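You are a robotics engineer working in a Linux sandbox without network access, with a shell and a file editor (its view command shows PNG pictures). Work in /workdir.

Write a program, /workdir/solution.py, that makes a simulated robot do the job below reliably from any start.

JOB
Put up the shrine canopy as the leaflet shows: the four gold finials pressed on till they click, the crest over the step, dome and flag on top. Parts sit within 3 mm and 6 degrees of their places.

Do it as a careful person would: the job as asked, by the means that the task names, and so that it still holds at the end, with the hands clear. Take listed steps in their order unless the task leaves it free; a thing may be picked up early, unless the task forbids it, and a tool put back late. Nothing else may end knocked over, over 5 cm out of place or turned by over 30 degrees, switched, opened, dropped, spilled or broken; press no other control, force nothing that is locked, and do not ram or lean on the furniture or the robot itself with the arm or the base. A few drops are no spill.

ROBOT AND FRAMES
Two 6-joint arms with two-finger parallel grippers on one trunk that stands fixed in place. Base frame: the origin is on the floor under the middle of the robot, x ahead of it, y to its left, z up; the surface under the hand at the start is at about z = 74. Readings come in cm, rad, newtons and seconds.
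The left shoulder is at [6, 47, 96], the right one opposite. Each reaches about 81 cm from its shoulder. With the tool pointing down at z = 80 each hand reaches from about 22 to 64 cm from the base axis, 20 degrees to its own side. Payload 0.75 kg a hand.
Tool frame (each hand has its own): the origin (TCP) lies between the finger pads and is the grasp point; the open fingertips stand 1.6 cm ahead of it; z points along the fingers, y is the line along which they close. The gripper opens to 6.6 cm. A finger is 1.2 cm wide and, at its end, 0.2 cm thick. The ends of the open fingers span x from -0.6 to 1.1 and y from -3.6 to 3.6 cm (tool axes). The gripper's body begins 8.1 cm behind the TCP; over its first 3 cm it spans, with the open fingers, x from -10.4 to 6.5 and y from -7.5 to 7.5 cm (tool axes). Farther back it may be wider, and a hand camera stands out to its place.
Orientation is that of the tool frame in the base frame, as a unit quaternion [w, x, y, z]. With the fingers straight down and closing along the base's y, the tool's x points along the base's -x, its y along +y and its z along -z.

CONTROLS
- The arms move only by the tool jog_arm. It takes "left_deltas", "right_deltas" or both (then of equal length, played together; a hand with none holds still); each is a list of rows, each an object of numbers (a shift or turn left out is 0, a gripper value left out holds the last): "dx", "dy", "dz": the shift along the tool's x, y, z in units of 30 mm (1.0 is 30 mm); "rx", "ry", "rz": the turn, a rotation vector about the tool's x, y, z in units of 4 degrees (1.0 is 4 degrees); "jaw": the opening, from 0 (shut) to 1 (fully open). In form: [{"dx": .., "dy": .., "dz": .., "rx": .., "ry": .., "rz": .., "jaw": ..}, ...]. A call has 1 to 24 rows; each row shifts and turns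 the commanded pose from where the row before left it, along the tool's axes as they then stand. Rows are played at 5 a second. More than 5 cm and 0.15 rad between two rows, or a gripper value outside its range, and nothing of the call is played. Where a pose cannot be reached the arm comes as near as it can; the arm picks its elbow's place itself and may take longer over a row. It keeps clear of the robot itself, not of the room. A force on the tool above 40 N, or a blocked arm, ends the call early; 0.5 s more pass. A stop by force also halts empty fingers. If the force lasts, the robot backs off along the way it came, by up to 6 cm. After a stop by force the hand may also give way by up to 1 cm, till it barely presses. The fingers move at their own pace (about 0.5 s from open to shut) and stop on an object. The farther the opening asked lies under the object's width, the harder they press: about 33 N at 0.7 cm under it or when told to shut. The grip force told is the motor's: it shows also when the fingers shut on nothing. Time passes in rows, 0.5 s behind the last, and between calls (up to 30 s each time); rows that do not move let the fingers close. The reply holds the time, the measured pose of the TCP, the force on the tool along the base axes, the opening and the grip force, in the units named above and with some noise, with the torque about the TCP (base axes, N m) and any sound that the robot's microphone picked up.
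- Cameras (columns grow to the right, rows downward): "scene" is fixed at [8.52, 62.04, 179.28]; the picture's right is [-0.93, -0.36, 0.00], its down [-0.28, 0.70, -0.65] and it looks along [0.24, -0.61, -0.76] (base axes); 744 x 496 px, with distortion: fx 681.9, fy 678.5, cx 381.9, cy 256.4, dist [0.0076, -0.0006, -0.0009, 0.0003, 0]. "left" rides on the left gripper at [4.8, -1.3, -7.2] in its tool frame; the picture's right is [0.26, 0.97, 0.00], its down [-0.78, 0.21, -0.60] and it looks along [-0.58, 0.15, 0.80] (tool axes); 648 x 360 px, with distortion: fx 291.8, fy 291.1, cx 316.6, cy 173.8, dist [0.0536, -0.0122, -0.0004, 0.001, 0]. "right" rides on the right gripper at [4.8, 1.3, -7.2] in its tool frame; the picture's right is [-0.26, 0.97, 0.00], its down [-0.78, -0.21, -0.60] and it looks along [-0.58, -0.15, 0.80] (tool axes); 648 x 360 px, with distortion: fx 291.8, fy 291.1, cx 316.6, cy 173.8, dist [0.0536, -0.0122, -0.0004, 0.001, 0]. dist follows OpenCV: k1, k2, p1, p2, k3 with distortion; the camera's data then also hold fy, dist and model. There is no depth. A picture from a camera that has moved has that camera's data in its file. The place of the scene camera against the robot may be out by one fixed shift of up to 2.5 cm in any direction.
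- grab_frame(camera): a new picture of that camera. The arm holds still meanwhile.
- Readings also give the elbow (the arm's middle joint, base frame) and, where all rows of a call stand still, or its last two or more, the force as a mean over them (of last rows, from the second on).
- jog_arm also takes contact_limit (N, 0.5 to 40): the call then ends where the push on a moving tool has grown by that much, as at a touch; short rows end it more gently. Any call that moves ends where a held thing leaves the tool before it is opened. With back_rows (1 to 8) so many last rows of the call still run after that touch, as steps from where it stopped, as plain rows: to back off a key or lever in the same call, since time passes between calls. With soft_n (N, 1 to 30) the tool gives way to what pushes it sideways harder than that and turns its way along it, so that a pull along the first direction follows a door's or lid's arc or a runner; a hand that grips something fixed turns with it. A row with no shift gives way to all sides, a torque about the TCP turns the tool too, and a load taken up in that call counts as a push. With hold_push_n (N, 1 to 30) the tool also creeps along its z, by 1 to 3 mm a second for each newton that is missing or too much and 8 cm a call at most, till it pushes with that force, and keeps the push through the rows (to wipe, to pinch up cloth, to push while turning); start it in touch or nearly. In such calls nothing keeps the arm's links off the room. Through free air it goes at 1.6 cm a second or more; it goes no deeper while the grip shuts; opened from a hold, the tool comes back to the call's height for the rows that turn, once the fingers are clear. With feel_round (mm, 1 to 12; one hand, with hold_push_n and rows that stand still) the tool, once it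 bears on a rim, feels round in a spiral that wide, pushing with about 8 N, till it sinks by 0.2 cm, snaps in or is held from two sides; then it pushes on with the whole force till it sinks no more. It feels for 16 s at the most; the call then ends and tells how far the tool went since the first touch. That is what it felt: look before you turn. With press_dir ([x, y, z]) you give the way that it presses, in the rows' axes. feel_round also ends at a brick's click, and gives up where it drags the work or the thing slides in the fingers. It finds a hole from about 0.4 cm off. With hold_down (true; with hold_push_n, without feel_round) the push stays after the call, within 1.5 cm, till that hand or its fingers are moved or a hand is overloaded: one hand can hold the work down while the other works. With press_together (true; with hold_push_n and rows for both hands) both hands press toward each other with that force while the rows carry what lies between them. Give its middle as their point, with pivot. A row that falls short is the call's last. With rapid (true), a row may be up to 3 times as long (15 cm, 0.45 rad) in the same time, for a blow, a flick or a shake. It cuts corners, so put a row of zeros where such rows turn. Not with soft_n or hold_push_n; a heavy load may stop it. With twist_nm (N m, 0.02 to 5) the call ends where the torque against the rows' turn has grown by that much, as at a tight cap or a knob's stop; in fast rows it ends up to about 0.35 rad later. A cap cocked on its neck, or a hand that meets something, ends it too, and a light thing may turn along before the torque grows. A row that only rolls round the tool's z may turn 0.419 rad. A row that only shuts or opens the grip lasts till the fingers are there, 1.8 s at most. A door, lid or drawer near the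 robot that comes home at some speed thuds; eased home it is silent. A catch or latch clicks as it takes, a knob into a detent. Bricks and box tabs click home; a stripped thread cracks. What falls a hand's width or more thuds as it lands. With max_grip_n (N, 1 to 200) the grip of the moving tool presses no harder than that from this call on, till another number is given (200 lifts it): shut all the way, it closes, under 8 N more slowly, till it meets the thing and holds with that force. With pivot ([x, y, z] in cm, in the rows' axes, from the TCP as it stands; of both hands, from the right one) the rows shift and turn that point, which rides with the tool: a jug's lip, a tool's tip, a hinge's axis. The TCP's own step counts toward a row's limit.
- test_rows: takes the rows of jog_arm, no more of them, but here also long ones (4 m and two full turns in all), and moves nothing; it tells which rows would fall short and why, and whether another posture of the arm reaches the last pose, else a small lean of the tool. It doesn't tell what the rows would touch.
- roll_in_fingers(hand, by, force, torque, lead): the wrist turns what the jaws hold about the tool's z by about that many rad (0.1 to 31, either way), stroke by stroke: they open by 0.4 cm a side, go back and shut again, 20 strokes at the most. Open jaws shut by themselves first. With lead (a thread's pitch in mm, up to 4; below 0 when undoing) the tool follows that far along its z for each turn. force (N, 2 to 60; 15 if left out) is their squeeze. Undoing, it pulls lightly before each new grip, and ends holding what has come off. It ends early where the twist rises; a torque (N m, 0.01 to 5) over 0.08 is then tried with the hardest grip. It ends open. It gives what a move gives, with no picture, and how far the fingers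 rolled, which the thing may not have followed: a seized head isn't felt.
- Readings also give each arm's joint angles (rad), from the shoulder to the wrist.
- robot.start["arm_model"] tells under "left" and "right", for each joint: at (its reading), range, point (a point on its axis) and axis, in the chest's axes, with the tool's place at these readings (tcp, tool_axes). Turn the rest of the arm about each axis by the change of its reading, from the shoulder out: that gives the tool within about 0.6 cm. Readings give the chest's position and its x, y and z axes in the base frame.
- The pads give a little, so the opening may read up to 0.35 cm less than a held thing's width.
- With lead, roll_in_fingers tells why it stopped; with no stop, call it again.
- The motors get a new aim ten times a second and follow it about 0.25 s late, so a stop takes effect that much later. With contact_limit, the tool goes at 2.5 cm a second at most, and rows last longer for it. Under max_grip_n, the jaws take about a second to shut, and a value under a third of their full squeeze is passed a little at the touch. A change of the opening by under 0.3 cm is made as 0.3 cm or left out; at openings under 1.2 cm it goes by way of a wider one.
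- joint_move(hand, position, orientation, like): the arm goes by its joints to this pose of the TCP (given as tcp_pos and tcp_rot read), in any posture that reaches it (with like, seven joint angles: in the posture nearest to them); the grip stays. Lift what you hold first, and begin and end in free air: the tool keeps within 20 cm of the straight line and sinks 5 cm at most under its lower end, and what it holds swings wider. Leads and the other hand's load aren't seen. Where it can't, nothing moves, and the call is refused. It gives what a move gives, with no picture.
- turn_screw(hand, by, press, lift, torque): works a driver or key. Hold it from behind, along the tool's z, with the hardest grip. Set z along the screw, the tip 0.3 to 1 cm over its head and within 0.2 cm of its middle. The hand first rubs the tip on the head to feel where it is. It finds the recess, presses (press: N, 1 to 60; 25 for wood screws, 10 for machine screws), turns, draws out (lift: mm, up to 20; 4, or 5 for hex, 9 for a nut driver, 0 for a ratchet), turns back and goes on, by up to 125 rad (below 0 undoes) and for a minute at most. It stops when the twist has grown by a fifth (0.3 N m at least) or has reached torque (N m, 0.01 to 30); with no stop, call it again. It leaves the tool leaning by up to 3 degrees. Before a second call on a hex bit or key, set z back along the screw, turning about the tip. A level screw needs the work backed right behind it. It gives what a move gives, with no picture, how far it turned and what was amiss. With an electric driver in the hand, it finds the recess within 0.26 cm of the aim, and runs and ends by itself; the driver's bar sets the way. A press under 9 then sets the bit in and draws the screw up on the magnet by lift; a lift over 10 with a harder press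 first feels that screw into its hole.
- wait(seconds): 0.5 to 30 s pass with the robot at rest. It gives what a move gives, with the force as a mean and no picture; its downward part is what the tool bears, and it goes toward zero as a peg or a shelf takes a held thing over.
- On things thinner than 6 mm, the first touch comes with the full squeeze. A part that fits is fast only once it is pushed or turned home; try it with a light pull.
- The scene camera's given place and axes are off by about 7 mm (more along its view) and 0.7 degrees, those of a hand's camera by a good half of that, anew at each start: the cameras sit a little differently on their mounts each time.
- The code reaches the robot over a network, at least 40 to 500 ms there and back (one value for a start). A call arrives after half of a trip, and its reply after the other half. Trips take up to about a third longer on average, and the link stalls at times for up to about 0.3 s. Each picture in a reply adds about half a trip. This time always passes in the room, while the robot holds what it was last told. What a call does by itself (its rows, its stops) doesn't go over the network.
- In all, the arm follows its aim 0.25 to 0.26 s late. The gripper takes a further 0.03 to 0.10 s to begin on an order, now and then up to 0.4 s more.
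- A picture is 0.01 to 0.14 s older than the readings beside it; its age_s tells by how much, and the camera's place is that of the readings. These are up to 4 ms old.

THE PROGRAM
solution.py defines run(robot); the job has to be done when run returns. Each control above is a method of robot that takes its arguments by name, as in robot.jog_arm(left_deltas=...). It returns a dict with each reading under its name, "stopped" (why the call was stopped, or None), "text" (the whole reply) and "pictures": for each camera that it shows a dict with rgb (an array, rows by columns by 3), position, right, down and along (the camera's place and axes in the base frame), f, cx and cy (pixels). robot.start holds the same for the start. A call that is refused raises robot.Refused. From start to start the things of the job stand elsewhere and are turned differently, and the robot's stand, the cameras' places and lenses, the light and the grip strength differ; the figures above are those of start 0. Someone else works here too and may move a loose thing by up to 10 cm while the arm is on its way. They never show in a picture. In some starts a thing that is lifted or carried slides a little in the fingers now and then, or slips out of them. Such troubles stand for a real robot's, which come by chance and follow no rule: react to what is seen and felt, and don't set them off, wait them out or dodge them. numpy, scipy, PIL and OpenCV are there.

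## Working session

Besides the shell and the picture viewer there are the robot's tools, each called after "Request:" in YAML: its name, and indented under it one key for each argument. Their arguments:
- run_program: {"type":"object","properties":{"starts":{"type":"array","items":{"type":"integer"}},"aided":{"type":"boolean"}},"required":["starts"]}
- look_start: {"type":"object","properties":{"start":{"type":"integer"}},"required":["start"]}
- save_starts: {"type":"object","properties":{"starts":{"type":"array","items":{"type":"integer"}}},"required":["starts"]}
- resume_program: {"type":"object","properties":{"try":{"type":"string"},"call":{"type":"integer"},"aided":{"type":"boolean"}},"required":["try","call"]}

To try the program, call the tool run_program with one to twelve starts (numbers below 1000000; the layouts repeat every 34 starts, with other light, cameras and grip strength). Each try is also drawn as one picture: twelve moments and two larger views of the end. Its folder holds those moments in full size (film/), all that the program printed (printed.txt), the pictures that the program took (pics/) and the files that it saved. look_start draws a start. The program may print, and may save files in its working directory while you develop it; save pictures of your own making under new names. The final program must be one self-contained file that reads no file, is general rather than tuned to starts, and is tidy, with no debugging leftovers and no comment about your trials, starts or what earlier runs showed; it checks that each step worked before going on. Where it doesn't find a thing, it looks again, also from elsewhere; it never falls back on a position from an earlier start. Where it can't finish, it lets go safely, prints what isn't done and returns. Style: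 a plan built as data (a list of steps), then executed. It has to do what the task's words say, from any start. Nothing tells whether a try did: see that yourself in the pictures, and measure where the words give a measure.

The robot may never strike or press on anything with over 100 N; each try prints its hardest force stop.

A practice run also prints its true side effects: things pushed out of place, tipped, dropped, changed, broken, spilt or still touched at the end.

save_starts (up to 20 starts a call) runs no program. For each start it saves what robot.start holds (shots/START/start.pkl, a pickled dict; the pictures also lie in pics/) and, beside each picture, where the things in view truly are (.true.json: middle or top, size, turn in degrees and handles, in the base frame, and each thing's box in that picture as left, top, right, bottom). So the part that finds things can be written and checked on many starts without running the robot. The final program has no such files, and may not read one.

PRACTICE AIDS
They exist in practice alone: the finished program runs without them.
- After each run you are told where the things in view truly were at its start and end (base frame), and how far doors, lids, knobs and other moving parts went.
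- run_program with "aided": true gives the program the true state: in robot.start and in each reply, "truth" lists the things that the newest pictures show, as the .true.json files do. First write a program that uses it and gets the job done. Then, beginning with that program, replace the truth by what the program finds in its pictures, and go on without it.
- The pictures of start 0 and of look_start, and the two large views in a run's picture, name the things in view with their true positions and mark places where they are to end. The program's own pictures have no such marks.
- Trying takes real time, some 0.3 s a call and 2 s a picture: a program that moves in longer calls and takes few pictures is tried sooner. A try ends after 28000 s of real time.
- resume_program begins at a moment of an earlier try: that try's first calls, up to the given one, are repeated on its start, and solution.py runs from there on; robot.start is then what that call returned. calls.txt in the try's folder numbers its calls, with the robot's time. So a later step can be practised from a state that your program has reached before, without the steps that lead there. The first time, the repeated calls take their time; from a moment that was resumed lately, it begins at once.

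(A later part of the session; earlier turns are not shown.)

```bash
cd /workdir && cat src/60_rig.py src/65_scout.py src/50_room.py
```

```text
# ---------------------------------------------------------------- moving the arms

DOWN = np.diag([-1.0, 1.0, -1.0, 1.0])
HOME = {hand: inverse(hand, shift(SHOULDER[hand] + (20, 0, 12)) @ DOWN)[0] for hand in HANDS}
BASES = [(Shape(box(-16, 9, -11, 11, -24, -13, ROBOT, "blank") + box(-6, 6, -6, 6, -13, 6, ROBOT, "blank")),
          shift(SHOULDER[hand])) for hand in HANDS] + [(Shape(box(0, 16.5, -47, 47, TABLE, 89.5, ROBOT, "blank")), np.eye(4))]
MASSES = ((1, 0.55 * UPPER_ARM, 0.8), (2, (0, 0, 12), 0.35), (3, (0, 0, -5), 0.45), (5, (0, 0, 8), 0.8))
COMPLIANCE = np.array([3.6, 3.8, 2.2, 10, 7, 20]) / 1000  # rad per N m
FULL_GAP = 6.6


def friction_band(hand, joints):
    """Middle and half width of the band, beyond its aim, in which each joint comes to rest."""
    frames, torque = links(hand, joints), np.zeros(6)
    for link, centre, mass in MASSES:
        point = apply(frames[link], [centre])[0]
        for k in range(link + 1):
            torque[k] += np.cross(point - frames[k][:3, 3], (0, 0, -0.0981 * mass)) @ frames[k][:3, JOINT_AXES[k]]
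    torque *= MIRROR[hand]
    middle = np.array([0, 2.5, 0, 0, 0, 0]) + torque * (0, 2.9, 1.5, 10, 9, 0)
    half = np.array([2.1, 8.6, 6.0, 2.5, 3.5, 2.0]) + np.abs(torque) * (0, 1.5, 0, 0, 0, 0)
    return middle / 1000, half / 1000


def wind_up(hand, joints, push):
    """How far the aim has to lie beyond each joint for the tool to push straight down with a force."""
    force = -push * forward(hand, joints)[2, :3]
    return COMPLIANCE * (force @ jacobian(hand, joints)[:3]) / 100


def rows_between(start, goal):
    """Rows for jog_arm, none of them longer than one of its units."""
    units = np.repeat([3.0, 4 * DEG], 3)
    count = int(norm(to_twist(inv(start) @ goal) / units)) + 1
    poses = [between(start, goal, k / count) for k in range(count + 1)]
    return [dict(zip(("dx", "dy", "dz", "rx", "ry", "rz"), (to_twist(inv(a) @ b) / units).tolist()))
            for a, b in zip(poses, poses[1:])]


class Rig:
    """The robot's controls, in terms of true poses in the model."""

    def __init__(self, robot):
        self.robot, self.world = robot, World(robot.start)
        self.aim, self.reply = dict(self.world.joints), robot.start
        self.backdrop, self.snaps = shift(52, 0, TABLE), 0
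        self.view, self.sights, self.vouched = None, [], None

    def call(self, control, **arguments):
        try:
            reply = getattr(self.robot, control)(**arguments)
        except self.robot.Refused as refusal:
            raise NoWay(f"{control} was refused: {refusal}") from None
        self.world.read(reply)
        self.reply = reply
        self.snaps += "snap" in str(reply.get("heard"))
        if reply["stopped"] or "out of reach" in reply["text"]:
            self.aim = dict(self.world.joints)
            raise Trouble(reply["stopped"] or "an arm fell short of its aim")

    def posture(self, hand):
        return self.world.joints[hand] + self.world.errors[hand][0]

    def held(self, hand):
        return next((thing for thing in self.world.things if thing.parent == hand), None)

    def obstacles(self, without):
        """All that is in the way but the arms and some things."""
        world = self.world
        return (world.placed([t for t in world.things if t not in without]) + BASES + [(BACKDROP, self.backdrop)]
                + [(UNKNOWN, np.eye(4))] * world.blind())

    def room(self, hand, more=()):
        world, back = self.world, inv(self.world.tool(hand))
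        load = [(shape, back @ pose) for shape, pose in world.placed(world.family(hand))]
        placed = self.obstacles(world.family(hand)) + world.robot_shapes(OTHER[hand]) + list(more)
        return Room(hand, placed, world.gap[hand], load)

    def aims(self, hand, postures):
        """Aims that lead through true postures, each after one that takes up the joints' slack."""
        aims, before, aim = [], self.world.joints[hand], self.aim[hand]
        for joints in np.asarray(postures) - self.world.errors[hand][0]:
            middle, half = friction_band(hand, joints)
            way = np.clip((joints - before) / 0.004, -1, 1)
            lead = way * half - middle + (1 - np.abs(way)) * np.clip(aim - before + middle, -half, half)
            aims.append((before + lead, joints + lead))
            before, aim = joints, joints + lead
        return aims

    def swing(self, hand, aim):
        """Move by the joints. A move that is refused is made in halves, and at last by jogging."""
        tool = forward(hand, aim)
        try:
            self.call("joint_move", hand=hand, position=tool[:3, 3].tolist(), like=np.insert(aim, 2, 0).tolist(),
                      orientation=np.roll(Rotation.from_matrix(tool[:3, :3]).as_quat(), 1).tolist())
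            self.aim[hand] = aim
        except NoWay:
            if np.abs(aim - self.aim[hand]).max() < 0.2:
                self.play(hand, [aim])
            else:
                self.swing(hand, (self.aim[hand] + aim) / 2)
                self.swing(hand, aim)

    def travel(self, hand, goal):
        """Go to a posture on a free path."""
        for posture in self.room(hand).path(self.posture(hand), goal):
            start = self.posture(hand)
            tools = forward(hand, np.array([start, (start + posture) / 2, posture]))[:, :3, 3]
            bulge = tools[1] - (tools[0] + tools[2]) / 2
            parts = 1 + int(max(norm(bulge) / 9, -bulge[2] / 2.5))
            for part in range(1, parts + 1):
                self.swing(hand, self.aims(hand, [start + (posture - start) * part / parts])[0][1])
        self.rest()

    def park(self, hand):
        if np.abs(self.posture(hand) - HOME[hand]).max() > 0.15:
            self.travel(hand, HOME[hand])

    def rest(self):
        self.call("wait", seconds=0.5)

    def play(self, hand, aims, pause=1):
        """Jog through aims, and let the arm come to rest."""
        tools = forward(hand, np.array([self.aim[hand], *aims]))
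        rows = [row for a, b in zip(tools, tools[1:]) for row in rows_between(a, b)] + [{}] * pause
        for first in range(0, len(rows), 24):
            self.call("jog_arm", **{f"{hand}_deltas": rows[first:first + 24]})
        self.aim[hand] = aims[-1]

    def relax(self, hand):
        """Take all push off the tool, and leave it where it is."""
        joints = self.world.joints[hand]
        self.play(hand, [joints - friction_band(hand, joints)[0]])

    def glide(self, hand, goal, step=1.0, pivot=(0, 0, 0), push=0):
        """Take the tool straight to a pose nearby, and push down there; a turn is about a point in its frame."""
        now, lever = self.world.tool(hand), shift(pivot)
        twist = to_twist(inv(now @ lever) @ goal @ lever)
        count = int(max(norm(twist[:3]), norm(twist[3:]) * 20) / step) + 1
        model = inv(now) @ forward(hand, self.posture(hand))
        postures = [self.posture(hand)]
        for share in np.arange(1, count + 1) / count:
            joints, apart = solve(hand, now @ lever @ from_twist(share * twist) @ inv(lever) @ model, postures[-1])
            if apart > 1.2:
                raise Trouble(f"the {hand} arm cannot follow a straight line there")
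            postures.append(joints)
        pairs = self.aims(hand, postures[1:])
        ramp = [pairs[-1][1] + wind_up(hand, postures[-1], force) for force in np.linspace(0, push, 1 + (push + 2) // 3)[1:]]
        self.play(hand, [pairs[0][0]] + [aim for _, aim in pairs] + ramp, 4 if push else 1)

    def push_on(self, hand):
        return self.reply[f"{hand}_contact_force"][2]

    def press(self, hand, goal, pushes):
        """Push down at a pose, harder each time, until a snap is heard; tell whether one was."""
        before = self.snaps
        with suppress(Trouble):
            for push in pushes:
                self.glide(hand, goal, push=push)
                log('      press', push, tail(self.reply), to_twist(inv(goal) @ self.world.tool(hand)) * (1, 1, 1, 57, 57, 57), self.reply[f"{hand}_contact_force"], self.world.gap[hand], true_near(goal))
                if self.snaps > before or self.push_on(hand) > 29 or self.world.tool(hand)[2, 3] < goal[2, 3] - 0.6:
                    break
        self.relax(hand)
        return self.snaps > before

    def nudge(self, hand, step):
        """Shift the aim without turning it, which disturbs the arm least."""
        count = int(norm(step) / 0.4) + 1
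        tools = shift(np.outer(np.arange(1, count + 1) / count, step)) @ forward(hand, self.aim[hand])
        aims, apart = solve(hand, tools, self.aim[hand])
        if apart.max() > 1.2:
            raise Trouble(f"the {hand} arm cannot reach on")
        self.play(hand, aims)

    def jaws(self, hand, gap):
        """Open or shut the fingers; after a stop on the way they are told again."""
        rows = {f"{hand}_deltas": [{"jaw": float(np.clip(gap / FULL_GAP, 0, 1))}, {}]}
        try:
            self.call("jog_arm", **rows)
        except Trouble:
            self.call("jog_arm", **rows)

    def look(self, *hands):
        """Take pictures and fit the model to them."""
        world, self.sights = self.world, []
        for hand in hands:
            self.view = View(hand, world.lens[hand], self.robot.grab_frame(camera=hand)["pictures"][hand]["rgb"])
            seen = world.update(self.view)
            for part in filter(None, map(self.held, HANDS)):
                again = follow_in_grip(world, self.view, part, *world.tally(seen, part))
                if again: log('   followed', part.name, world.tally(seen, part), world.tally(again, part))
                seen.update(again)
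            self.sights.append(seen)

    def shows(self, thing, enough=0.45):
        """Whether the fullest view of the last look bears out the thing's pose; None if it doesn't tell."""
        matched, expected = max((self.world.tally(seen, thing) for seen in self.sights), key=lambda tally: tally[1])
        if expected < 14 or 0.3 <= matched / expected <= enough:
            return None
        return bool(matched > enough * expected)

    def insist(self, *things):
        """Raise if the last look speaks against a thing, unless other views have just vouched for it."""
        for thing in things:
            if thing is not self.vouched and self.shows(thing) is False:
                raise Astray(thing)


# ---------------------------------------------------------------- looking round

class Scout(Rig):
    """Brings the cameras to where they are needed, and finds what is lost."""

    def __init__(self, robot):
        super().__init__(robot)
        self.visited, self.surveyed = {hand: [self.posture(hand)] for hand in HANDS}, False

    def viewpoints(self, hand, target, distances, steepness=-1.0, work=()):
        """Postures that show a point from different sides, and how awkward each is.

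        They leave room for the other arm to bring its tool to the poses in work.
        """
        mount = self.world.mount(hand)
        turns = np.array([turn(2, way * DEG) @ turn(1, -tilt * DEG) @ DOWN @ turn(2, roll * DEG) for way, tilt, roll
                          in product(range(0, 360, 20), range(0, 106, 15), (-90, -45, 0, 45, 90, 160, 200))])
        tools = np.concatenate([shift(target) @ turns @ shift(-apply(mount, [(0, -0.15 * d, d)])[0]) for d in distances])
        sight = (tools @ mount)[:, :3, 3] - target
        joints, cost = solve(hand, tools)
        cost += 0.15 * np.abs(joints - self.posture(hand)).sum(1) + 5 * (joints[:, 2] < STRETCHED + 0.1)
        cost += np.where(unit(sight)[:, 2] > steepness, 0, np.inf)
        order = np.argsort(cost)[:min(400, np.isfinite(cost).sum())]
        if len(order):
            other = [shape for joints in solve(OTHER[hand], np.reshape(work, (-1, 4, 4)))[0]
                     for shape in arm_shapes(links(OTHER[hand], joints), FULL_GAP)]
            order = order[self.room(hand, other).at(joints[order]) > 2.4]
        cells = np.c_[heading(sight) // 0.7, unit(sight)[:, 2] // 0.3, norm(sight, axis=1) // 7][order]
        best = order[np.sort(np.unique(cells, axis=0, return_index=True)[1])]
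        return joints[best], cost[best]

    def go_to_best(self, hand, postures, costs):
        for k in np.argsort(costs)[:3]:
            with suppress(NoWay):
                if norm(postures[k] - self.posture(hand)) > 0.01:
                    self.travel(hand, postures[k])
                return

    def watch(self, hand, thing, other, point=(0, 0, 0), stay=0.0, work=()):
        """Bring a camera to where it tells most about a point of a thing against another frame."""
        world = self.world
        target = apply(world.pose(thing), [(np.array(point) + thing.shape.middle) / 2])[0]
        postures, costs = self.viewpoints(hand, target, (16, 23, 32, 45), work=work)
        postures, costs = np.vstack([self.posture(hand), postures[:24]]), np.r_[stay, costs[:24] + 1]
        kept = world.snapshot()
        world.loosen(thing, spread(0.2, 0.2, 2, 2))
        weights = (1, 1, 0.5, 3, 3, 0 if thing.name in TURNED else 4)
        doubts = [norm(world.foresee(hand, joints, thing, other, point) * weights) for joints in postures]
        world.restore(kept)
        self.go_to_best(hand, postures, np.log(doubts) + 0.06 * costs)

    def scan(self, hand, target, distance):
        """Look down on a point from a posture unlike the former ones, and seek there what is lost."""
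        world = self.world
        self.park(OTHER[hand])
        postures, costs = self.viewpoints(hand, np.r_[target, TABLE], (distance, 1.25 * distance), 0.6)
        novelty = norm(postures[:, None] - self.visited[hand], axis=2).min(1)
        self.go_to_best(hand, postures, 0.5 * costs - np.minimum(novelty, 1.2))
        self.visited[hand].append(self.posture(hand))
        self.look(hand)
        for thing in world.things:
            if thing.parent is None and thing.lost and (thing.name in BOARDS or not world.blind()):
                locate(world, self.view, thing)

    def nearest_hand(self, point):
        free = [hand for hand in HANDS if not self.held(hand)]
        return min(free, key=lambda hand: norm(SHOULDER[hand][:2] - point[:2]))

    def relocate(self, thing):
        """Take another pose for a thing if that suits the last picture clearly better; tell whether one did."""
        world, seen = self.world, {}
        before, tally = world.snapshot(), world.tally(self.sights[-1], thing)
        if thing.parent is None and thing.name not in BOARDS:
            world.put(thing, NOWHERE, None, SEATED)
            seen = locate(world, self.view, thing, max(20, 1.2 * worth_of(*tally) + 12))
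            if not seen:
                world.restore(before)
        elif thing.name in PLAY and thing.parent not in HANDS:
            poses, sigma = PLAY[thing.name]
            seen = try_poses(world, self.view, thing, thing.pose @ poses, sigma, clearly_better(*tally))
        if seen: log('   relocated', thing.name, tally, world.tally(seen, thing), world.pose(thing)[:3, 3], lean_of(thing.pose) * 57)
        self.sights[-1].update(seen)
        return bool(seen)

    def confirm(self, thing):
        """Look at a thing from other sides; tell whether it is where the model has it."""
        hand, votes = self.nearest_hand(self.world.pose(thing)[:, 3]), []
        self.park(OTHER[hand])
        while len(votes) < 4 and votes.count(True) < 2 and votes.count(False) < 2:
            self.watch(hand, thing, hand, stay=np.inf)
            self.look(hand)
            votes = [None] * (len(votes) + 1) if self.relocate(thing) else votes + [self.shows(thing)]
        log('   confirm', thing.name, votes)
        return votes.count(True) >= max(1, votes.count(False))

    def find(self, thing):
        """Make sure of a thing; if need be search the table for it, first where it was last."""
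        world, misses = self.world, 0
        while thing.lost or not self.confirm(thing):
            if not thing.lost:
                near = thing.last_seen
                world.lose(thing)
                thing.last_seen = near if misses else thing.last_seen
            middle = 46 if world.blind() else world.trays_x()
            targets = [np.array([middle + x, y]) for x in (-12, 10) for y in (-20, -45, 5, -65, 30)]
            if thing.last_seen is not None:
                targets = [thing.last_seen] * 3 + sorted(targets, key=lambda target: norm(target - thing.last_seen))
            if misses >= 2 * len(targets):
                raise Trouble(f"the {thing.name} is nowhere to be seen")
            target, misses = targets[misses % len(targets)], misses + 1
            self.scan(self.nearest_hand(target), target, 30)

    def survey(self):
        """Find all things; the views from many postures also tell the errors of the arms."""
        world = self.world
        if self.surveyed:
            return
        for hand in HANDS:
            self.park(hand)
        for hand, y in (("left", 25), ("left", 0), ("right", -20), ("right", -45)):
            self.scan(hand, (46, y), 42)
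        for name in BOARDS:
            if world.named(name).lost:
                self.find(world.named(name))
        self.backdrop = shift(world.trays_x() + 17, 0, TABLE)
        for hand, tray in zip(HANDS[::-1], BOARDS[1::-1]):
            for name in (tray, "plinth") * 3:
                self.scan(hand, world.named(name).pose[:2, 3] - RNG.uniform((0, -5), (12, 5)), 28)
                self.relocate(world.named(name))
                if self.shows(world.named(name)) is False:
                    self.find(world.named(name))
        for name in ("flag", "dome"):
            self.find(world.named(name))
            self.backdrop[0, 3] = max(self.backdrop[0, 3], world.named(name).pose[0, 3] + 8)
        self.surveyed = True


# ---------------------------------------------------------------- free room and paths

def fill(piece, radius, across, deep, layers):
    """Balls along the faces of a four-sided piece, in layers given as shares of its height."""
    balls = []
    for share in layers:
        low, _, high, _ = piece.lower + share * (piece.upper - piece.lower)
        size = min(radius, 0.55 * (high - low)[:2].min() + 0.05)
        inset = np.minimum(0.85 * size, (high - low) / 2)
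        balls += [[*(low + inset + (high - low - 2 * inset) * (x, y, 0)), size]
                  for x, y in product(np.linspace(0, 1, across), np.linspace(0, 1, deep))]
    return np.array(balls)


FINGER_BALLS = np.vstack([fill(FINGER[0], 1.4, 3, 1, (0.03, 0.14, 0.27, 0.44, 0.65, 0.9)), fill(FINGER[1], 1.4, 3, 1, (0.45,))])
PALM_BALLS = np.vstack([fill(piece, *grid) for piece, grid in zip(PALM.pieces, (
    (0.7, 4, 7, (0.24, 0.76)), (1.5, 3, 2, (0.25, 0.75)), (2.5, 2, 2, (0.1, 0.35, 0.6, 0.85)), (1.4, 2, 2, (0.5,))))])
ARM_BALLS = np.array([(0, 0, -z, 3.4) for z in range(2, 32, 5)], float)
# With the elbow straighter than this, the joints' friction reads as a large force on the tool.
STRETCHED = 0.8


def carried(balls, pose):
    centres = apply(pose, balls[:, :3])
    return np.concatenate([centres, np.broadcast_to(balls[:, 3:], centres.shape[:-1] + (1,))], -1)


def hand_balls(gaps):
    """Balls that fill the palm, and the fingers at one or more openings."""
    finger = np.vstack([FINGER_BALLS + (0, gap / 2, 0, 0) for gap in np.atleast_1d(gaps)])
    return np.vstack([finger, finger * (1, -1, 1, 1), PALM_BALLS])


def shape_balls(shape):
    cells = np.round(shape.points / max(1.0, shape.radius / 6)).astype(int)
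    points = shape.points[np.unique(cells, axis=0, return_index=True)[1]]
    return np.c_[points, np.full(len(points), 0.3)]


def spare_turn(joints):
    return np.minimum(joints - JOINT_LOW, JOINT_HIGH - joints).min(-1)


def solve(hand, tools, near=None):
    """Joint angles for tool poses, and how awkward they are (infinite if out of reach)."""
    options, costs = [], []
    for flip in (False, True):
        joints, reach = inverse(hand, tools, flip)
        spare = spare_turn(joints)
        cost = (0.25 * joints[..., 3] ** 2 + 6 * np.maximum(0, 0.5 - np.abs(joints[..., 4])) + 0.05 * joints[..., 5] ** 2
                + 0.05 * np.maximum(0, 7 - reach) ** 2 + 5 * np.maximum(0, 0.25 - spare))
        if near is not None:
            cost = np.abs(joints - near).sum(-1)
        options.append(joints)
        costs.append(np.where((reach > (0.9 if near is None else 0.2)) & (spare > (0.07 if near is None else 0)), cost, np.inf))
    return np.where((costs[0] <= costs[1])[..., None], *options), np.minimum(*costs)


def strain(hand, tools):
    """The risk that tool poses turn out to be beyond the arm's reach or a joint's range."""
    return 2.5 * np.maximum(0, 2.5 - inverse(hand, tools)[1]) + 40 * np.maximum(0, 0.17 - spare_turn(solve(hand, tools)[0]))


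class Room:
    """The free room for one arm, with what it holds, among the table and some shapes."""

    def __init__(self, hand, placed, gaps, load=()):
        self.hand, self.scene = hand, Scene(placed, hulls=True)
        self.balls = np.vstack([hand_balls(gaps)] + [carried(shape_balls(shape), pose) for shape, pose in load])

    def at(self, joints, limit=2.5):
        frames = links(self.hand, joints)
        balls = np.concatenate([carried(self.balls, frames[-1]), carried(ARM_BALLS, frames[3])], -2)
        return np.minimum(self.scene.room(balls, limit), (balls[..., 2] - balls[..., 3]).min(-1) - TABLE + 0.25)

    def passes(self, start, goal, margin, ends):
        """Whether the joint-linear move keeps a margin; it may be less close to tight ends."""
        count = int(np.abs(goal - start) @ (45, 45, 35, 15, 22, 10) / 1.6) + 2
        joints = start + np.linspace(0, 1, count)[:, None] * (goal - start)
        need = np.full(count, margin)
        for end, room in ends:
            need = np.minimum(need, room - 0.15 + 0.15 * np.abs(joints - end) @ (15, 15, 12, 5, 7, 3))
        return all((self.at(joints[part]) >= need[part]).all() for part in (slice(2, None, 5), slice(None)) if len(joints[part]))

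    def path(self, start, goal):
        """Postures, up to the goal, between which joint-linear moves are free."""
        ends = list(zip((start, goal), self.at(np.array([start, goal]))))
        lifts = shift([(0, 0, 5), (0, 0, 10), (0, 0, 16)])
        around = shift([step for step in product((-5, 0, 5), (-5, 0, 5), (1.5, 6)) if any(step[:2])])
        nearby = []
        for end, room in ends:
            tool = forward(self.hand, end)
            inward = shift(unit(SHOULDER[self.hand] - tool[:3, 3]) * (7, 7, 0))
            tools = [lifts @ tool, lifts @ inward @ tool, lifts @ tool @ shift(0, 0, -7)] + [around @ tool] * int(room < 2)
            joints, apart = solve(self.hand, np.concatenate(tools), end)
            nearby.append(joints[apart < 2.5])
        share = RNG.uniform(0, 1, (40, 1))
        middle = start + share * (goal - start) + RNG.normal((0, -0.4, -0.1, 0, 0, 0), (0.3, 0.3, 0.3, 0.3, 0.4, 0.5), (40, 6))
        vias = np.clip(np.vstack(nearby + [middle]), JOINT_LOW + 0.05, JOINT_HIGH - 0.05)
        vias = vias[vias[:, 2] > min(STRETCHED, start[2], goal[2]) - 0.02]
        nodes = np.vstack([start, goal, vias[self.at(vias) > 1.0]])
        for margin in (1.8, 0.8):
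            lengths = np.abs(nodes[:, None] - nodes) @ (3, 3, 2, 1, 1, 0.5) + 0.5
            free = set()
            for _ in range(150):
                distance, before = dijkstra(np.where(np.isfinite(lengths), lengths, 0), indices=1, return_predecessors=True)
                if np.isinf(distance[0]):
                    break
                route = [0]
                while route[-1] != 1:
                    route.append(before[route[-1]])
                for a, b in zip(route, route[1:]):
                    if (a, b) not in free and not self.passes(nodes[a], nodes[b], margin, ends):
                        lengths[a, b] = lengths[b, a] = np.inf
                        break
                    free.add((a, b))
                else:
                    return nodes[route[1:]]
        raise NoWay(f"no free way for the {self.hand} arm")
```

```bash
cd /workdir && cat src/40_world.py; cat dev/ed.py dev/build.sh
```

```text
# ---------------------------------------------------------------- the model of the table

def spread(xy, z, lean, yaw):
    """Standard deviations of a pose; the two angles are in degrees."""
    return np.array([xy, xy, z, lean * DEG, lean * DEG, yaw * DEG])


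JOINT_SPREAD = np.array([1.0, 1.0, 1.2, 2.0, 2.5, 2.5]) * DEG
MOUNT_SPREAD = spread(0.35, 0.35, 0.35, 0.35)
WOBBLE_SPREAD = spread(0.07, 0.07, 0.12, 0.12)
MODEL_SPREAD = spread(0.012, 0.015, 0.1, 0.1)
SEATED = spread(0.04, 0.03, 0.5, 0.6)
PUSHED = spread(1.5, 0.01, 0.01, 6)
SLID = np.array([0.5, 0.05, 0.6, 2 * DEG, 9 * DEG, 2 * DEG])
SLID_FLAT = SLID * (1, 0.3, 1, 0.15, 1, 0.15)
NOWHERE = shift(0, 0, -1000)


@dataclass(eq=False)
class Thing:
    """A body in the model. Its pose is relative to its parent: a thing, a hand or None.

    A part that is known to sit in its place in the shrine has that place as its seat.
    A finial that has snapped home is fast.
    """
    name: str
    pose: np.ndarray
    parent: object
    index: int
    seat: np.ndarray = None
    last_seen: np.ndarray = None
    fast: bool = False

    @property
    def shape(self):
        return SHAPES[self.name]

    @property
    def state(self):
        return slice(self.index, self.index + 6)

    @property
    def root(self):
        return self.parent.root if isinstance(self.parent, Thing) else self

    @property
    def lost(self):
        return self.root.pose[2, 3] < -500

    @property
    def slide(self):
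        """How far it may have moved unnoticed: on the table, or in the fingers, which keep a plate flat."""
        return PUSHED if self.parent is None else SLID_FLAT if self.name in PLATES else SLID

    def edge_on(self, hand):
        """Whether it is a plate in this hand, whose camera then cannot tell if it slides."""
        return self.name in PLATES and self.parent == hand


class World:
    """Kalman filter over the arms' errors and the poses of all things.

    An arm's errors are its joint offsets, its camera's mount, and a small wobble of the
    tool that holds only near the posture in which it was measured.
    """

    def __init__(self, start):
        self.joints, self.gap = {}, {}
        self.read(start)
        self.lens = {h: Lens(start["pictures"][h], forward(h, self.joints[h])) for h in HANDS}
        self.errors = {h: np.zeros((3, 6)) for h in HANDS}
        self.measured_at = dict(self.joints)
        self.cov = np.diag(np.tile(np.r_[JOINT_SPREAD, MOUNT_SPREAD, WOBBLE_SPREAD], 2) ** 2)
        self.things = []
        for name, parts in KIT.items():
            holder = self.add(name, NOWHERE, None)
            for part, x, y in parts:
                self.add(part, shift(x, y, TRAY_TOP), holder)

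    def read(self, reply):
        """Take over a reply's readings; the tool's pose is read finer than the joints."""
        for hand in HANDS:
            joints = np.delete(reply[f"{hand}_joint angles"], 2)
            tool = shift(reply[f"{hand}_tcp_pos"])
            tool[:3, :3] = Rotation.from_quat(np.roll(reply[f"{hand}_tcp_rot"], -1)).as_matrix()
            self.joints[hand] = self.refine(hand, joints, tool)
            self.gap[hand] = reply[f"{hand}_finger_gap"]

    @staticmethod
    def refine(hand, joints, tool):
        weight = 1 / spread(0.012, 0.012, 0.04, 0.04)
        matrix = np.vstack([jacobian(hand, joints) * weight[:, None], np.eye(6) / 0.0006])
        miss = to_twist(inv(forward(hand, joints)) @ tool) * weight
        return joints + np.linalg.lstsq(matrix, np.r_[miss, np.zeros(6)], rcond=None)[0]

    # -- poses

    def wobble_kept(self, hand):
        return np.exp(-norm(self.joints[hand] - self.measured_at[hand]) / 0.5)

    def tool(self, hand):
        offsets, _, wobble = self.errors[hand]
        return forward(hand, self.joints[hand] + offsets) @ from_twist(wobble * self.wobble_kept(hand))

    def mount(self, hand):
        return self.lens[hand].mount @ from_twist(self.errors[hand][1])

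    def camera(self, hand):
        return self.tool(hand) @ self.mount(hand)

    def pose(self, frame):
        if isinstance(frame, Thing):
            return self.pose(frame.parent) @ frame.pose
        return np.eye(4) if frame is None else self.tool(frame)

    def motion(self, frame):
        """Twist of a thing or tool, in the base frame, for each number of the state."""
        if isinstance(frame, Thing):
            matrix = self.motion(frame.parent)
            matrix[:, frame.state] = adjoint(self.pose(frame))
            return matrix
        matrix = np.zeros((6, len(self.cov)))
        if frame is not None:
            at, outer = 18 * HANDS.index(frame), adjoint(self.tool(frame))
            matrix[:, at:at + 6] = outer @ jacobian(frame, self.joints[frame] + self.errors[frame][0])
            matrix[:, at + 12:at + 18] = outer
        return matrix

    def doubt(self, thing, other, point=(0, 0, 0)):
        """Standard deviations, in the thing's axes, of one of its points against another frame."""
        matrix = adjoint(inv(self.pose(thing) @ shift(point))) @ (self.motion(thing) - self.motion(other))
        return np.sqrt(np.diag(matrix @ self.cov @ matrix.T))

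    def named(self, name):
        return next(thing for thing in self.things if thing.name == name)

    def trays_x(self):
        return np.mean([self.named(name).pose[0, 3] for name in BOARDS[:2]])

    def blind(self):
        return any(self.named(name).lost for name in BOARDS)

    def family(self, frame):
        """A thing, or what a hand holds, with all that stands on it."""
        members = [frame] if isinstance(frame, Thing) else []
        return members + [m for thing in self.things if thing.parent == frame for m in self.family(thing)]

    def robot_shapes(self, hand):
        return arm_shapes(links(hand, self.joints[hand] + self.errors[hand][0]) + [self.tool(hand)], self.gap[hand])

    def placed(self, things):
        return [(thing.shape, self.pose(thing)) for thing in things if not thing.lost]

    # -- changes

    def add(self, name, pose, parent):
        thing = Thing(name, pose, parent, len(self.cov))
        self.cov = np.pad(self.cov, (0, 6))
        self.things.append(thing)
        self.put(thing, pose, parent, SEATED)
        return thing

    def lose(self, thing):
        thing.last_seen = self.pose(thing)[:2, 3]
        self.put(thing, NOWHERE, None, SEATED)

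    def put(self, thing, pose, parent, sigma):
        """Give the thing a new pose, and forget the old one."""
        thing.pose, thing.parent, thing.seat = pose, parent, None
        self.cov[thing.state] = self.cov[:, thing.state] = 0
        self.loosen(thing, sigma)

    def loosen(self, thing, sigma):
        """The thing may have moved by so much in its parent's axes; in a hand, about the TCP, where the flag also rolls."""
        matrix = adjoint(inv(thing.pose) @ shift(thing.pose[:3, 3] * (thing.parent not in HANDS)))
        self.cov[thing.state, thing.state] += matrix @ np.diag(sigma ** 2) @ matrix.T
        if thing.name == "flag" and thing.parent in HANDS:
            self.cov[thing.index + 5, thing.index + 5] += sigma[4] ** 2

    def settle_wobble(self):
        for k, hand in enumerate(HANDS):
            kept, part = self.wobble_kept(hand), slice(18 * k + 12, 18 * k + 18)
            self.errors[hand][2] *= kept
            self.cov[part] *= kept
            self.cov[:, part] *= kept
            self.cov[part, part] += np.diag((1.01 - kept ** 2) * WOBBLE_SPREAD ** 2)
            self.measured_at[hand] = self.joints[hand]

    def snapshot(self):
        return {h: e.copy() for h, e in self.errors.items()}, {t: t.pose for t in self.things}, self.cov.copy()

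    def restore(self, snapshot, change=None):
        errors, poses, cov = snapshot
        self.cov = cov.copy()
        change = np.zeros(len(cov)) if change is None else change
        for k, hand in enumerate(HANDS):
            self.errors[hand] = errors[hand] + change[18 * k:18 * k + 18].reshape(3, 6)
        for thing, pose in poses.items():
            thing.pose = pose @ from_twist(change[thing.state])

    # -- measuring

    def in_camera(self, hand, things):
        """The things, and after them the robot, as shapes in the camera's frame."""
        back = inv(self.camera(hand))
        placed = self.placed(things) + self.robot_shapes(hand)[:2] + self.robot_shapes(OTHER[hand])
        return [(shape, back @ pose) for shape, pose in placed]

    def in_sight(self, hand):
        """The things that a camera may see, and how each moves against it with the state."""
        camera, at = self.camera(hand), 18 * HANDS.index(hand)
        middles = [apply(inv(camera) @ self.pose(t), [t.shape.middle])[0] for t in self.things]
        things = [t for t, m in zip(self.things, middles)
                  if not t.lost and (m[2] * np.array([1.2, 0.7]) + 1.6 * t.shape.radius > np.abs(m[:2])).all()]
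        eye = self.motion(hand)
        eye[:, at + 6:at + 12] = adjoint(camera)
        return things, [adjoint(inv(self.pose(t))) @ (self.motion(t) - eye) for t in things]

    def update(self, view):
        """Fit the model to a fresh picture. What has moved on the table or in a hand is sought nearby."""
        self.settle_wobble()
        prior = self.snapshot()
        seen = self.fit_most(view)
        for thing in self.things:
            matched, expected = self.tally(seen, thing)
            if thing.root is thing and not thing.edge_on(view.hand) and expected >= 12 and matched < 0.65 * expected:
                fitted = self.snapshot()
                self.restore(prior)
                self.loosen(thing, thing.slide)
                loose, again = self.snapshot(), self.fit_most(view)
                better, of = self.tally(again, thing)
                if better > max(matched + 0.2 * expected, 0.6 * of, 14):
                    prior, seen = loose, again
                else:
                    self.restore(fitted)
        return seen

    def tally(self, seen, thing):
        return np.sum([seen.get(member, (0, 0)) for member in self.family(thing)], 0)

    def fit_most(self, view):
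        """Fit, leaving out what doesn't match; returns (edge points matched, expected) for each thing."""
        prior, left_out = self.snapshot(), {}
        for _ in range(3):
            self.restore(prior)
            seen = self.fit(view, prior, left_out)
            wrong = {t: n for t, n in seen.items() if n[1] >= 8 and n[0] < 0.3 * n[1]}
            if not wrong:
                break
            left_out.update(wrong)
        return {**seen, **left_out}

    def align(self, view, things, maps, left_out):
        """A first change of the state, by colours alone, where edges may be far from their places."""
        placed = self.in_camera(view.hand, things)
        edges = visible_edges(view.lens, placed, len(things))
        pixels, normals, moves = edges.drawn(view.lens, placed)
        values, vectors = np.linalg.eigh(self.cov)
        root = vectors * np.sqrt(np.abs(values))
        moves = moves @ (np.array(maps) @ root)[edges.owners]
        counted = np.array([thing not in left_out for thing in things])[edges.owners]
        unsure = np.nonzero(counted & (norm(moves, axis=(1, 2)) > 3))[0]
        if len(unsure) < 10:
            return np.zeros(len(root))
        some = unsure[::1 + len(unsure) // 250]
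        return root @ view.search(pixels[some], normals[some], edges.sides[some], moves[some], 700)[0]

    def fit(self, view, prior, left_out):
        """Iterated Kalman update from the edges in a picture."""
        lens, cov = view.lens, prior[2]
        things, maps = self.in_sight(view.hand)
        if not things:
            return {}
        change, seen, drawn, limit = self.align(view, things, maps, left_out), {}, None, 9.0
        self.restore(prior, change)
        while True:
            placed = self.in_camera(view.hand, things)
            where = lens.project(apply(np.array([pose for _, pose in placed]), [(0, 0, 0), (0, 0, 5), (4, 0, 0)]))
            if drawn is None or np.abs(where - drawn)[:len(things)].max() > 2.5:
                edges, drawn = visible_edges(lens, placed, len(things)), where
            if not len(edges.owners):
                return seen
            pixels, normals, moves = edges.drawn(lens, placed)
            rows = np.einsum("ni,nij->nj", normals, moves)
            doubts = np.array([m @ cov @ m.T for m in maps])[edges.owners]
            reach = np.minimum(2 + 2.5 * np.sqrt(np.abs(np.einsum("ni,nij,nj->n", rows, doubts, rows))), limit)
            offsets = view.find_edges(pixels, normals, edges.sides, reach)
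            found, offsets = np.isfinite(offsets), np.nan_to_num(offsets)
            groups = [(k, np.nonzero(edges.owners == k)[0]) for k, t in enumerate(things) if t not in left_out]
            misses, before = offsets.copy(), change
            for scale in (2.0, 4.0, 5.0):
                weights = found / (np.maximum(0.5, reach / scale) ** 2 + misses ** 2)
                info, pull = np.zeros_like(cov), np.zeros(len(cov))
                for k, mine in groups:
                    own = rows[mine].T * weights[mine] @ rows[mine]
                    soften = maps[k].T @ inv(np.eye(6) + own * MODEL_SPREAD ** 2)
                    info += soften @ own @ maps[k]
                    pull += soften @ (rows[mine].T @ (weights * offsets)[mine] + own @ maps[k] @ before)
                after = np.linalg.solve(np.eye(len(cov)) + cov @ info, cov)
                change = after @ pull
                steps = np.array([m @ (change - before) for m in maps])
                misses = offsets - (rows * steps[edges.owners]).sum(1)
            self.restore(prior, change)
            self.cov = (after + after.T) / 2
            seen = {things[k]: (int((found & (np.abs(misses) < 1.2))[mine].sum()), len(mine)) for k, mine in groups}
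            if limit <= 2.5:
                return seen
            limit = max(2.5, 0.62 * reach.max())

    def foresee(self, hand, joints, thing, other, point):
        """The doubt that would be left after a picture from another posture."""
        kept, now, measured_at = self.snapshot(), self.joints[hand], dict(self.measured_at)
        self.joints[hand] = joints - self.errors[hand][0]
        self.settle_wobble()
        things, maps = self.in_sight(hand)
        if thing in things:
            placed, info = self.in_camera(hand, things), np.zeros_like(self.cov)
            edges = visible_edges(self.lens[hand], placed, len(things))
            rows = np.einsum("ni,nij->nj", *edges.drawn(self.lens[hand], placed)[1:])
            for k, matrix in enumerate(maps):
                own = rows[edges.owners == k].T @ rows[edges.owners == k]
                info += matrix.T @ inv(np.eye(6) + own * MODEL_SPREAD ** 2) @ own @ matrix
            self.cov = np.linalg.solve(np.eye(len(info)) + self.cov @ info, self.cov)
        doubt = self.doubt(thing, other, point)
        self.joints[hand], self.measured_at = now, measured_at
        self.restore(kept)
        return doubt


def sub(path,a,b):
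    path='/workdir/src/'+[f for f in __import__('os').listdir('/workdir/src') if f.startswith(path)][0]
    s=open(path).read(); assert s.count(a)==1,(path,a,s.count(a)); open(path,'w').write(s.replace(a,b))
def between(path,a,z,b):
    """replace from the start of text a up to (not including) text z"""
    path='/workdir/src/'+[f for f in __import__('os').listdir('/workdir/src') if f.startswith(path)][0]
    s=open(path).read(); assert s.count(a)==1,(path,a,s.count(a)); i=s.index(a); j=s.index(z,i+1) if z else len(s); open(path,'w').write(s[:i]+b+s[j:])
#!/bin/bash
# build.sh [extra files]: src + harness -> dev/lib.py and (with extras) solution.py
cd /workdir; cat src/*.py dev/spy.py > dev/lib.py
cat src/*.py dev/spy.py "$@" > solution.py
```

```bash
cd /workdir && cat src/80_handling.py; sed -n 1,200p src/20_shapes.py | grep -n "railing\|screen\|pillar\|plinth" | head -40
```

```text
# ---------------------------------------------------------------- handling the parts

GRIPPED = np.array([0.15, 0.08, 0.15, 1.2 * DEG, 2.5 * DEG, 1.2 * DEG])
SLIPPED = np.array([0.1, 0.015, 0.1, 0.3 * DEG, 1.5 * DEG, 0.3 * DEG])
BUMPED = spread(0.06, 0.002, 0.01, 0.3)
SEEN_FROM_AFAR = spread(0.07, 0.02, 1.2, 1.0)
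EMPTY = 0.15
# A finial is too small for two hands; it passes from one to the other by way of these spots on the roof.
RELAY = shift([-6.2, 6.2], 0, ROOF_TOP)


@dataclass
class Place:
    """A seat on a base, and the turns of a part under which it fits there."""
    base: Thing
    seat: np.ndarray
    turns: np.ndarray

    def needed(self, world, part):
        """How far a hand has to bring a part; the flag drops the last bit."""
        return world.pose(self.base) @ self.seat @ shift(0, 0, 0.35 * (part.name == "flag"))


class Handler(Scout):
    """Takes parts, passes them from hand to hand, and draws boards over the table."""

    def __init__(self, robot):
        super().__init__(robot)
        self.width, self.setbacks = dict.fromkeys(HANDS, 0.0), Counter()
        self.failed = {hand: [] for hand in HANDS}

    def taking_costs(self, hand, part, pose, more=()):
        """What each grasp costs with a part at a pose; those like one that just failed cost more."""
        grasps = grasps_of(part.name)
        costs = access(hand, part.name, pose, grasps.tools, grasps.widths, self.obstacles([part]) + list(more))
        for tool in self.failed[hand]:
            costs += 4 * np.exp(-norm((pose @ grasps.tools - tool) * (1, 1, 1, 0.1), axis=(1, 2)) ** 2)
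        return costs

    def placing_costs(self, hand, part, poses):
        """What it costs, for each grasp, to leave a part in the best of some poses."""
        grasps = grasps_of(part.name)
        costs = [self.taking_costs(hand, part, pose) + strain(hand, pose @ grasps.tools) for pose in poses]
        return grasps.costs + grasps.best_of_kind(np.min(costs, 0))

    def routes(self, part, place):
        """For each hand and grasp, what it costs to get from there to a place, with two hand-overs at most."""
        poses = [place.needed(self.world, part)]
        direct = {hand: self.placing_costs(hand, part, poses) + self.setbacks[hand] for hand in HANDS}
        if part.name == "finial":
            poses = self.world.pose(place.base) @ RELAY
            return {hand: np.minimum(direct[hand], self.placing_costs(hand, part, poses) + HAND_OVER - 1) for hand in HANDS}
        return with_hand_over(part.name, with_hand_over(part.name, direct))

    def choose(self, parts, routes):
        """The least cost of taking one of some parts on a route, and the hand, part, leaning and grasp for it."""
        takes = []
        for part, hand in product(parts, HANDS):
            for lean, extra in leanings(part):
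                costs = extra + self.taking_costs(hand, part, self.world.pose(part) @ lean) + routes[hand]
                takes.append((costs.min(), hand, part, lean, costs.argmin()))
        return min(takes, key=lambda take: take[0])

    def route_cost(self, part, pose, routes, way):
        """The least cost of taking a part from a pose once the shrine stands at the end of the plinth's way."""
        shrine = [(SHRINE, end) for end in way[-1:]]
        return min((self.taking_costs(hand, part, pose, shrine) + routes[hand]).min() for hand in HANDS)

    def reach_for(self, hand, part, grasp, width):
        """Bring the open fingers round a part, guided by their own camera."""
        world, planned = self.world, self.world.pose(part) @ grasp
        joints, cost = solve(hand, planned)
        joints, apart = solve(hand, planned @ shift(0, 0, -BACK_OFF), joints)
        if np.isinf(cost + apart):
            raise NoWay(f"the {part.name} is out of reach")
        self.jaws(hand, opening(width))
        self.travel(hand, joints)
        if part.parent not in HANDS:
            world.loosen(part, SEEN_FROM_AFAR)
        for stages in ((BACK_OFF, 2.0), (0,)):
            self.look(hand)
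            if norm((world.pose(part) @ grasp - planned)[:3, 3]) > 1.5:
                raise Trouble(f"the {part.name} has moved")
            if stages[0]:
                self.insist(part)
            for back in stages:
                if not self.close_in(hand, world.pose(part) @ grasp, back):
                    raise Astray(part)

    def close_in(self, hand, goal, back):
        """Take the tool to a pose, or so far back from it; tell whether nothing held it off."""
        goal = goal @ shift(0, 0, -back)
        for move in range(3):
            miss = (inv(self.world.tool(hand)) @ goal)[:3, 3]
            off = norm(miss * (1, 1, 0 if back else 1))
            log('      close', back, move, miss, self.reply[hand + '_contact_force'])
            if move and (abs(miss[2]) > 1.2 or self.push_on(hand) > 20):
                self.relax(hand)
                return norm(miss) < 0.5
            if off < (0.3 if back == BACK_OFF else 0.13) and abs(miss[2]) < 0.8:
                break
            if move:
                self.nudge(hand, goal[:3, 3] - self.world.tool(hand)[:3, 3])
            else:
                self.glide(hand, goal)
        return True

    def grip(self, hand, part, grasp, width):
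        """Shut the fingers; they centre the part and turn it to lie flat between them."""
        world = self.world
        self.jaws(hand, 0)
        self.width[hand] = world.gap[hand]
        if not max(0.05, width - 0.55) < world.gap[hand] < width + 0.35:
            self.jaws(hand, opening(width))
            raise Astray(part)
        off = to_twist(inv(world.tool(hand)) @ world.pose(part) @ grasp)
        return from_twist(off * (1, 0, 1, 0, 1, 0)) @ inv(grasp)

    def pick(self, hand, part, lean, index):
        world, grasps = self.world, grasps_of(part.name)
        grasp, width, base = grasps.tools[index], grasps.widths[index], part.parent
        self.park(OTHER[hand])
        self.failed[hand].append(world.pose(part) @ grasp)
        self.reach_for(hand, part, lean @ grasp, width + 2 * norm((lean @ grasp - grasp)[:3, 3]))
        world.put(part, self.grip(hand, part, lean @ grasp, width) @ lean, hand, GRIPPED)
        self.lift(hand)
        self.failed = {hand: [] for hand in HANDS}
        if base is not None:
            world.loosen(base.root, 2 * BUMPED)
        self.look(hand)

    def pull_nearer(self, part):
        """Pinch a loose part askew, where no proper grasp reaches it, and pull it towards the shoulder."""
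        world, grasps, takes = self.world, grasps_of(part.name), []
        tools = part.pose @ grasps.tools
        tips, widths = shift(apply(tools, [(0, 0, 1.2)])[:, 0]), grasps.widths + 0.7
        for hand, swivel in product(HANDS, (-45, -30, -15, 15, 30, 45)):
            askew = tips @ turn(2, swivel * DEG) @ inv(tips) @ tools
            costs = abs(swivel) / 10 + access(hand, part.name, np.eye(4), askew, widths, self.obstacles([]))
            takes.append((costs.min(), hand, askew[costs.argmin()], widths[costs.argmin()]))
        cost, hand, tool, width = min(takes, key=lambda take: take[0])
        log('   pull', hand, cost, tool[:3, 3], tool[:3, 2], width)
        if np.isinf(cost):
            raise NoWay(f"no hand can reach the {part.name}")
        self.park(OTHER[hand])
        self.reach_for(hand, part, inv(part.pose) @ tool, width)
        self.jaws(hand, 0)
        step = shift(*5 * unit((SHOULDER[hand] - tool[:3, 3])[:2]), 0)
        self.glide(hand, shift(0, 0, 0.4) @ step @ world.tool(hand))
        self.jaws(hand, opening(width))
        world.put(part, step @ part.pose, None, spread(1.0, 0.2, 5, 20))
        self.back_off(hand)
        self.find(part)

    def let_go(self, hand):
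        self.jaws(hand, opening(self.width[hand] + 0.1))

    def lift(self, hand):
        self.glide(hand, shift(0, 0, DEPTH[self.held(hand).name] + LIFT) @ self.world.tool(hand), step=0.6)

    def back_off(self, hand):
        self.glide(hand, self.world.tool(hand) @ shift(0, 0, -BACK_OFF))

    def get_clear(self, hand):
        """Take a hand out of a tight spot: straight up with a part, backwards without."""
        part, gap = self.held(hand), self.world.gap[hand]
        if not part and gap > EMPTY and self.reply[f"{hand}_finger_force"] > 4:
            self.jaws(hand, opening(gap))
        if self.room(hand).at(self.posture(hand)) < 1.0:
            with suppress(Trouble):
                if part:
                    self.lift(hand)
                else:
                    self.back_off(hand)

    def free_spots(self, part, way):
        """Poses in which a part can rest on the table, off the plinth's way, or a finial on the roof."""
        world = self.world
        rests = np.concatenate([turn(2, RNG.uniform(0, 7, 1500)) @ poses[0] for poses, _ in resting_poses(part.name)])
        left, right = (world.named(name).pose[1, 3] for name in BOARDS[:2])
        spots = RNG.uniform((-17, right - 25, 0), (12, left + 25, 0), (len(rests), 3)) + (world.trays_x(), 0, TABLE)
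        taken = Scene(self.obstacles(world.family(part)) + [(SHRINE, pose) for pose in way], hulls=True)
        poses = shift(spots) @ rests
        poses = poses[taken.room(carried(shape_balls(part.shape), poses)) > 2.5]
        if part.name == "finial" and not len(way):
            poses = np.concatenate([world.pose(world.named("roof")) @ spot @ SYMMETRY[part.name] for spot in RELAY] + [poses])
        return poses

    def set_down(self, hand, routes, way):
        """Lay a held part on a free spot from which, given routes, it can be taken on one."""
        world, part = self.world, self.held(hand)
        poses = shift(0, 0, 0.15) @ self.free_spots(part, way)
        tools = poses @ inv(part.pose)
        costs = access(hand, part.name, np.eye(4), tools, np.full(len(tools), self.width[hand] + 0.1),
                       self.obstacles(world.family(part)))
        log('   spots', len(poses), np.isfinite(costs).sum(), np.sort(costs)[:40:8])
        spots = np.nonzero(costs < costs.min(initial=np.inf) + 4)[0][:40]
        costs = [costs[k] + (self.route_cost(part, poses[k], routes, way) if routes else 0) for k in spots]
        log('   spot costs', np.sort(costs)[::4])
        if not np.isfinite(costs).any():
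            raise NoWay(f"there is no spot to lay the {part.name} on")
        tool = tools[spots[np.argmin(costs)]]
        self.park(OTHER[hand])
        self.travel(hand, solve(hand, shift(0, 0, 3) @ tool, solve(hand, tool)[0])[0])
        self.look(hand)
        self.glide(hand, tool)
        self.let_go(hand)
        world.put(part, world.pose(part), None, spread(0.7, 0.3, 8, 8))
        self.back_off(hand)
        self.find(part)

    def meeting(self, giver, part, grasp):
        """A posture of the giving arm in which the other can come for the part in a grasp."""
        taker, count, front = OTHER[giver], 4000, self.world.trays_x() - 12
        poses = shift(RNG.uniform((front, -20, 88), (front + 16, 20, 112), (count, 3)))
        poses[:, :3, :3] = Rotation.random(count, RNG).as_matrix()
        beside = norm((poses - self.world.named("plinth").pose)[:, :2, 3], axis=1)
        cost, postures = 0.06 * (poses[:, 2, 3] - 88) + 0.15 * np.maximum(0, 16 - beside), {}
        for hand, tool in ((giver, inv(part.pose)), (taker, grasp)):
            joints, awkward = solve(hand, poses @ tool)
            back, apart = solve(hand, poses @ tool @ shift(0, 0, -BACK_OFF), joints)
            cost += awkward + np.where((apart < 0.8) & (back[:, 4] * joints[:, 4] > 0.05), 0, np.inf)
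            postures[hand] = np.stack([joints, back], 1)
        cost += 0.1 * np.abs(postures[giver][:, 0] - self.posture(giver)).sum(1)
        rooms = {giver: Room(giver, self.obstacles([part]), self.width[giver], [(part.shape, part.pose)]),
                 taker: Room(taker, self.obstacles([part]), FULL_GAP)}
        for k in np.argsort(cost)[:min(60, np.isfinite(cost).sum())]:
            arm = Room(taker, [(ARM, links(giver, postures[giver][k, 0])[3])], FULL_GAP)
            if all(rooms[h].at(postures[h][k], 4).min() > 3 for h in HANDS) and arm.at(postures[taker][k]).min() > 2:
                return postures[giver][k, 0]
        return None

    def hand_over(self, giver, part, routes, limit):
        """Pass a part to the other hand if a route from there costs less than a limit; tell whether it did."""
        world, grasps, taker = self.world, grasps_of(part.name), OTHER[giver]
        costs = HAND_OVER + routes[taker] + clash(part.name, inv(part.pose), self.width[giver] + 0.1)
        for index in np.argsort(costs)[:min(12, (costs < limit).sum())]:
            grasp, width = grasps.tools[index], grasps.widths[index]
            posture = self.meeting(giver, part, grasp)
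            if posture is not None:
                break
        else:
            return False
        self.park(taker)
        self.travel(giver, posture)
        world.loosen(part, SLIPPED)
        self.look(giver)
        self.watch(taker, part, taker, grasp[:3, 3])
        self.look(taker)
        self.reach_for(taker, part, grasp, width)
        world.put(part, self.grip(taker, part, grasp, width), taker, GRIPPED)
        self.let_go(giver)
        self.back_off(giver)
        self.look(giver, taker)
        return True

    def handle_for(self, board, goal, handles):
        """The handle, hand and grasp to draw a board with, and how far towards a pose they take it."""
        world = self.world
        for share in (1, 0.6, 0.3):
            end, takes = between(board.pose, goal, share), []
            for handle, hand in product(handles, HANDS):
                grasps, there = grasps_of(handle.name), end @ inv(board.pose) @ world.pose(handle)
                costs = self.taking_costs(hand, handle, world.pose(handle)) + access(
                    hand, handle.name, there, grasps.tools, grasps.widths, self.obstacles(world.family(board)))
                takes.append((costs.min(), handle, hand, costs.argmin(), end))
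            cost, *best = min(takes, key=lambda take: take[0])
            if cost < 9:
                return best
        raise NoWay(f"the {board.name} cannot be drawn")

    def draw(self, board, goal, handles):
        """Draw a board over the table towards a pose, holding it by itself or by a part on it."""
        world = self.world
        handle, hand, index, end = self.handle_for(board, goal, handles)
        grasp, width = grasps_of(handle.name).tools[index], grasps_of(handle.name).widths[index]
        self.park(OTHER[hand])
        tools = np.array([between(board.pose, end, share) for share in (0, 0.5, 1)]) @ inv(board.pose) @ world.pose(handle) @ grasp
        self.watch(OTHER[hand], board, None, work=[tools, tools @ shift(0, 0, -BACK_OFF - 3)])
        self.reach_for(hand, handle, grasp, width)
        self.grip(hand, handle, grasp, width)
        hold, height = inv(board.pose) @ world.tool(hand), world.tool(hand)[2, 3]
        try:
            for _ in range(int(apart_by(board.pose, end) / 2.5) + 2):
                left = apart_by(board.pose, end)
                if left < 0.8:
                    break
                pose = between(board.pose, end, min(1 + 0.4 / left, 3.5 / left))
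                tool = pose @ hold
                tool[2, 3] = height + 0.1
                self.glide(hand, tool, step=0.6)
                board.pose = pose
                world.loosen(board, spread(0.4, 0.05, 0.5, 3))
                self.look(hand, OTHER[hand])
                log('   drawn', to_twist(inv(pose) @ board.pose) * (1, 1, 1, 57, 57, 57), to_twist(inv(board.pose @ hold) @ world.tool(hand)) * (1, 1, 1, 57, 57, 57), world.gap[hand], seen(self, board))
                self.insist(board)
                if world.gap[hand] < self.width[hand] - 0.5:
                    raise Trouble(f"the {board.name} slipped from the fingers")
            self.relax(hand)
            self.jaws(hand, opening(width))
        finally:
            level = shift(*board.pose[:2, 3], TABLE) @ turn(2, heading(board.pose[:, 0]))
            world.put(board, level, None, spread(0.3, 0.03, 0.1, 1.5))
        self.back_off(hand)
        self.look(hand, OTHER[hand])


120:    "plinth": box(-9.5, 9.5, -8, 8, 0, PLINTH_TOP - 0.01, ANY)
132:    "screen": plate(mirrored([(6, 0)] + [(6 * np.cos(a), 8.2 + 2.6 * np.sin(a))
137:    "railing": plate(mirrored([(4.4, 2.66), (4.4, 3.8)]), WHITE) + plate(mirrored([(4.4, 0), (4.4, 0.74)]), WHITE)
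141:    "pillar": lathe((0.45, -1.4), (0.6, -1.25, GREEN), (0.6, 0, GREEN), (1.1, 0, GREEN), (1.1, 1.15, GREEN),
160:TURNED, PLATES = ("pillar", "finial", "dome"), ("screen", "railing", "crest")
164:    "parts tray": [("screen", 0, 11)] + [("railing", x, -3.5) for x in (-6, 6)]
165:    + [(name, x, y) for name, y in (("pillar", 4), ("finial", -10.5)) for x in (-8.4, -2.8, 2.8, 8.4)],
167:    "plinth": [], "dome": [], "flag": [],
169:BOARDS = ("parts tray", "roof tray", "plinth")
```

```bash
cd /workdir && ls runs 2>/dev/null | tail -3; ls -d */ ; grep -r "followed" --include=log.txt . | grep -E "03[012]_|029_" | sed 's/^\.\///' | cut -c1-200 | head -60
```

```text
032_start52
032_start54
032_start55
dev/
pics/
runs/
shots/
src/
start0/
tmp/
runs/032_start38/log.txt: 331    followed railing [28 65] [44 66]
runs/032_start40/log.txt: 811    followed dome [35 77] [52 77]
runs/032_start55/log.txt: 736    followed dome [36 84] [65 94]
runs/031_start12/log.txt: 997    followed crest [26 54] [38 48]
runs/031_start12/log.txt:1069    followed crest [24 55] [36 52]
runs/032_start52/log.txt: 395    followed railing [24 48] [29 31]
runs/031_start25/log.txt: 255    followed railing [16 45] [34 38]
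runs/031_start25/log.txt: 564    followed finial [11 27] [28 32]
runs/031_start28/log.txt: 339    followed railing [30 70] [49 68]
runs/031_start2/log.txt: 715    followed crest [21 40] [33 43]
runs/031_start2/log.txt: 762    followed crest [25 47] [38 50]
runs/031_start2/log.txt: 765    followed crest [26 48] [39 48]
runs/031_start29/log.txt: 804    followed crest [23 50] [35 45]
```

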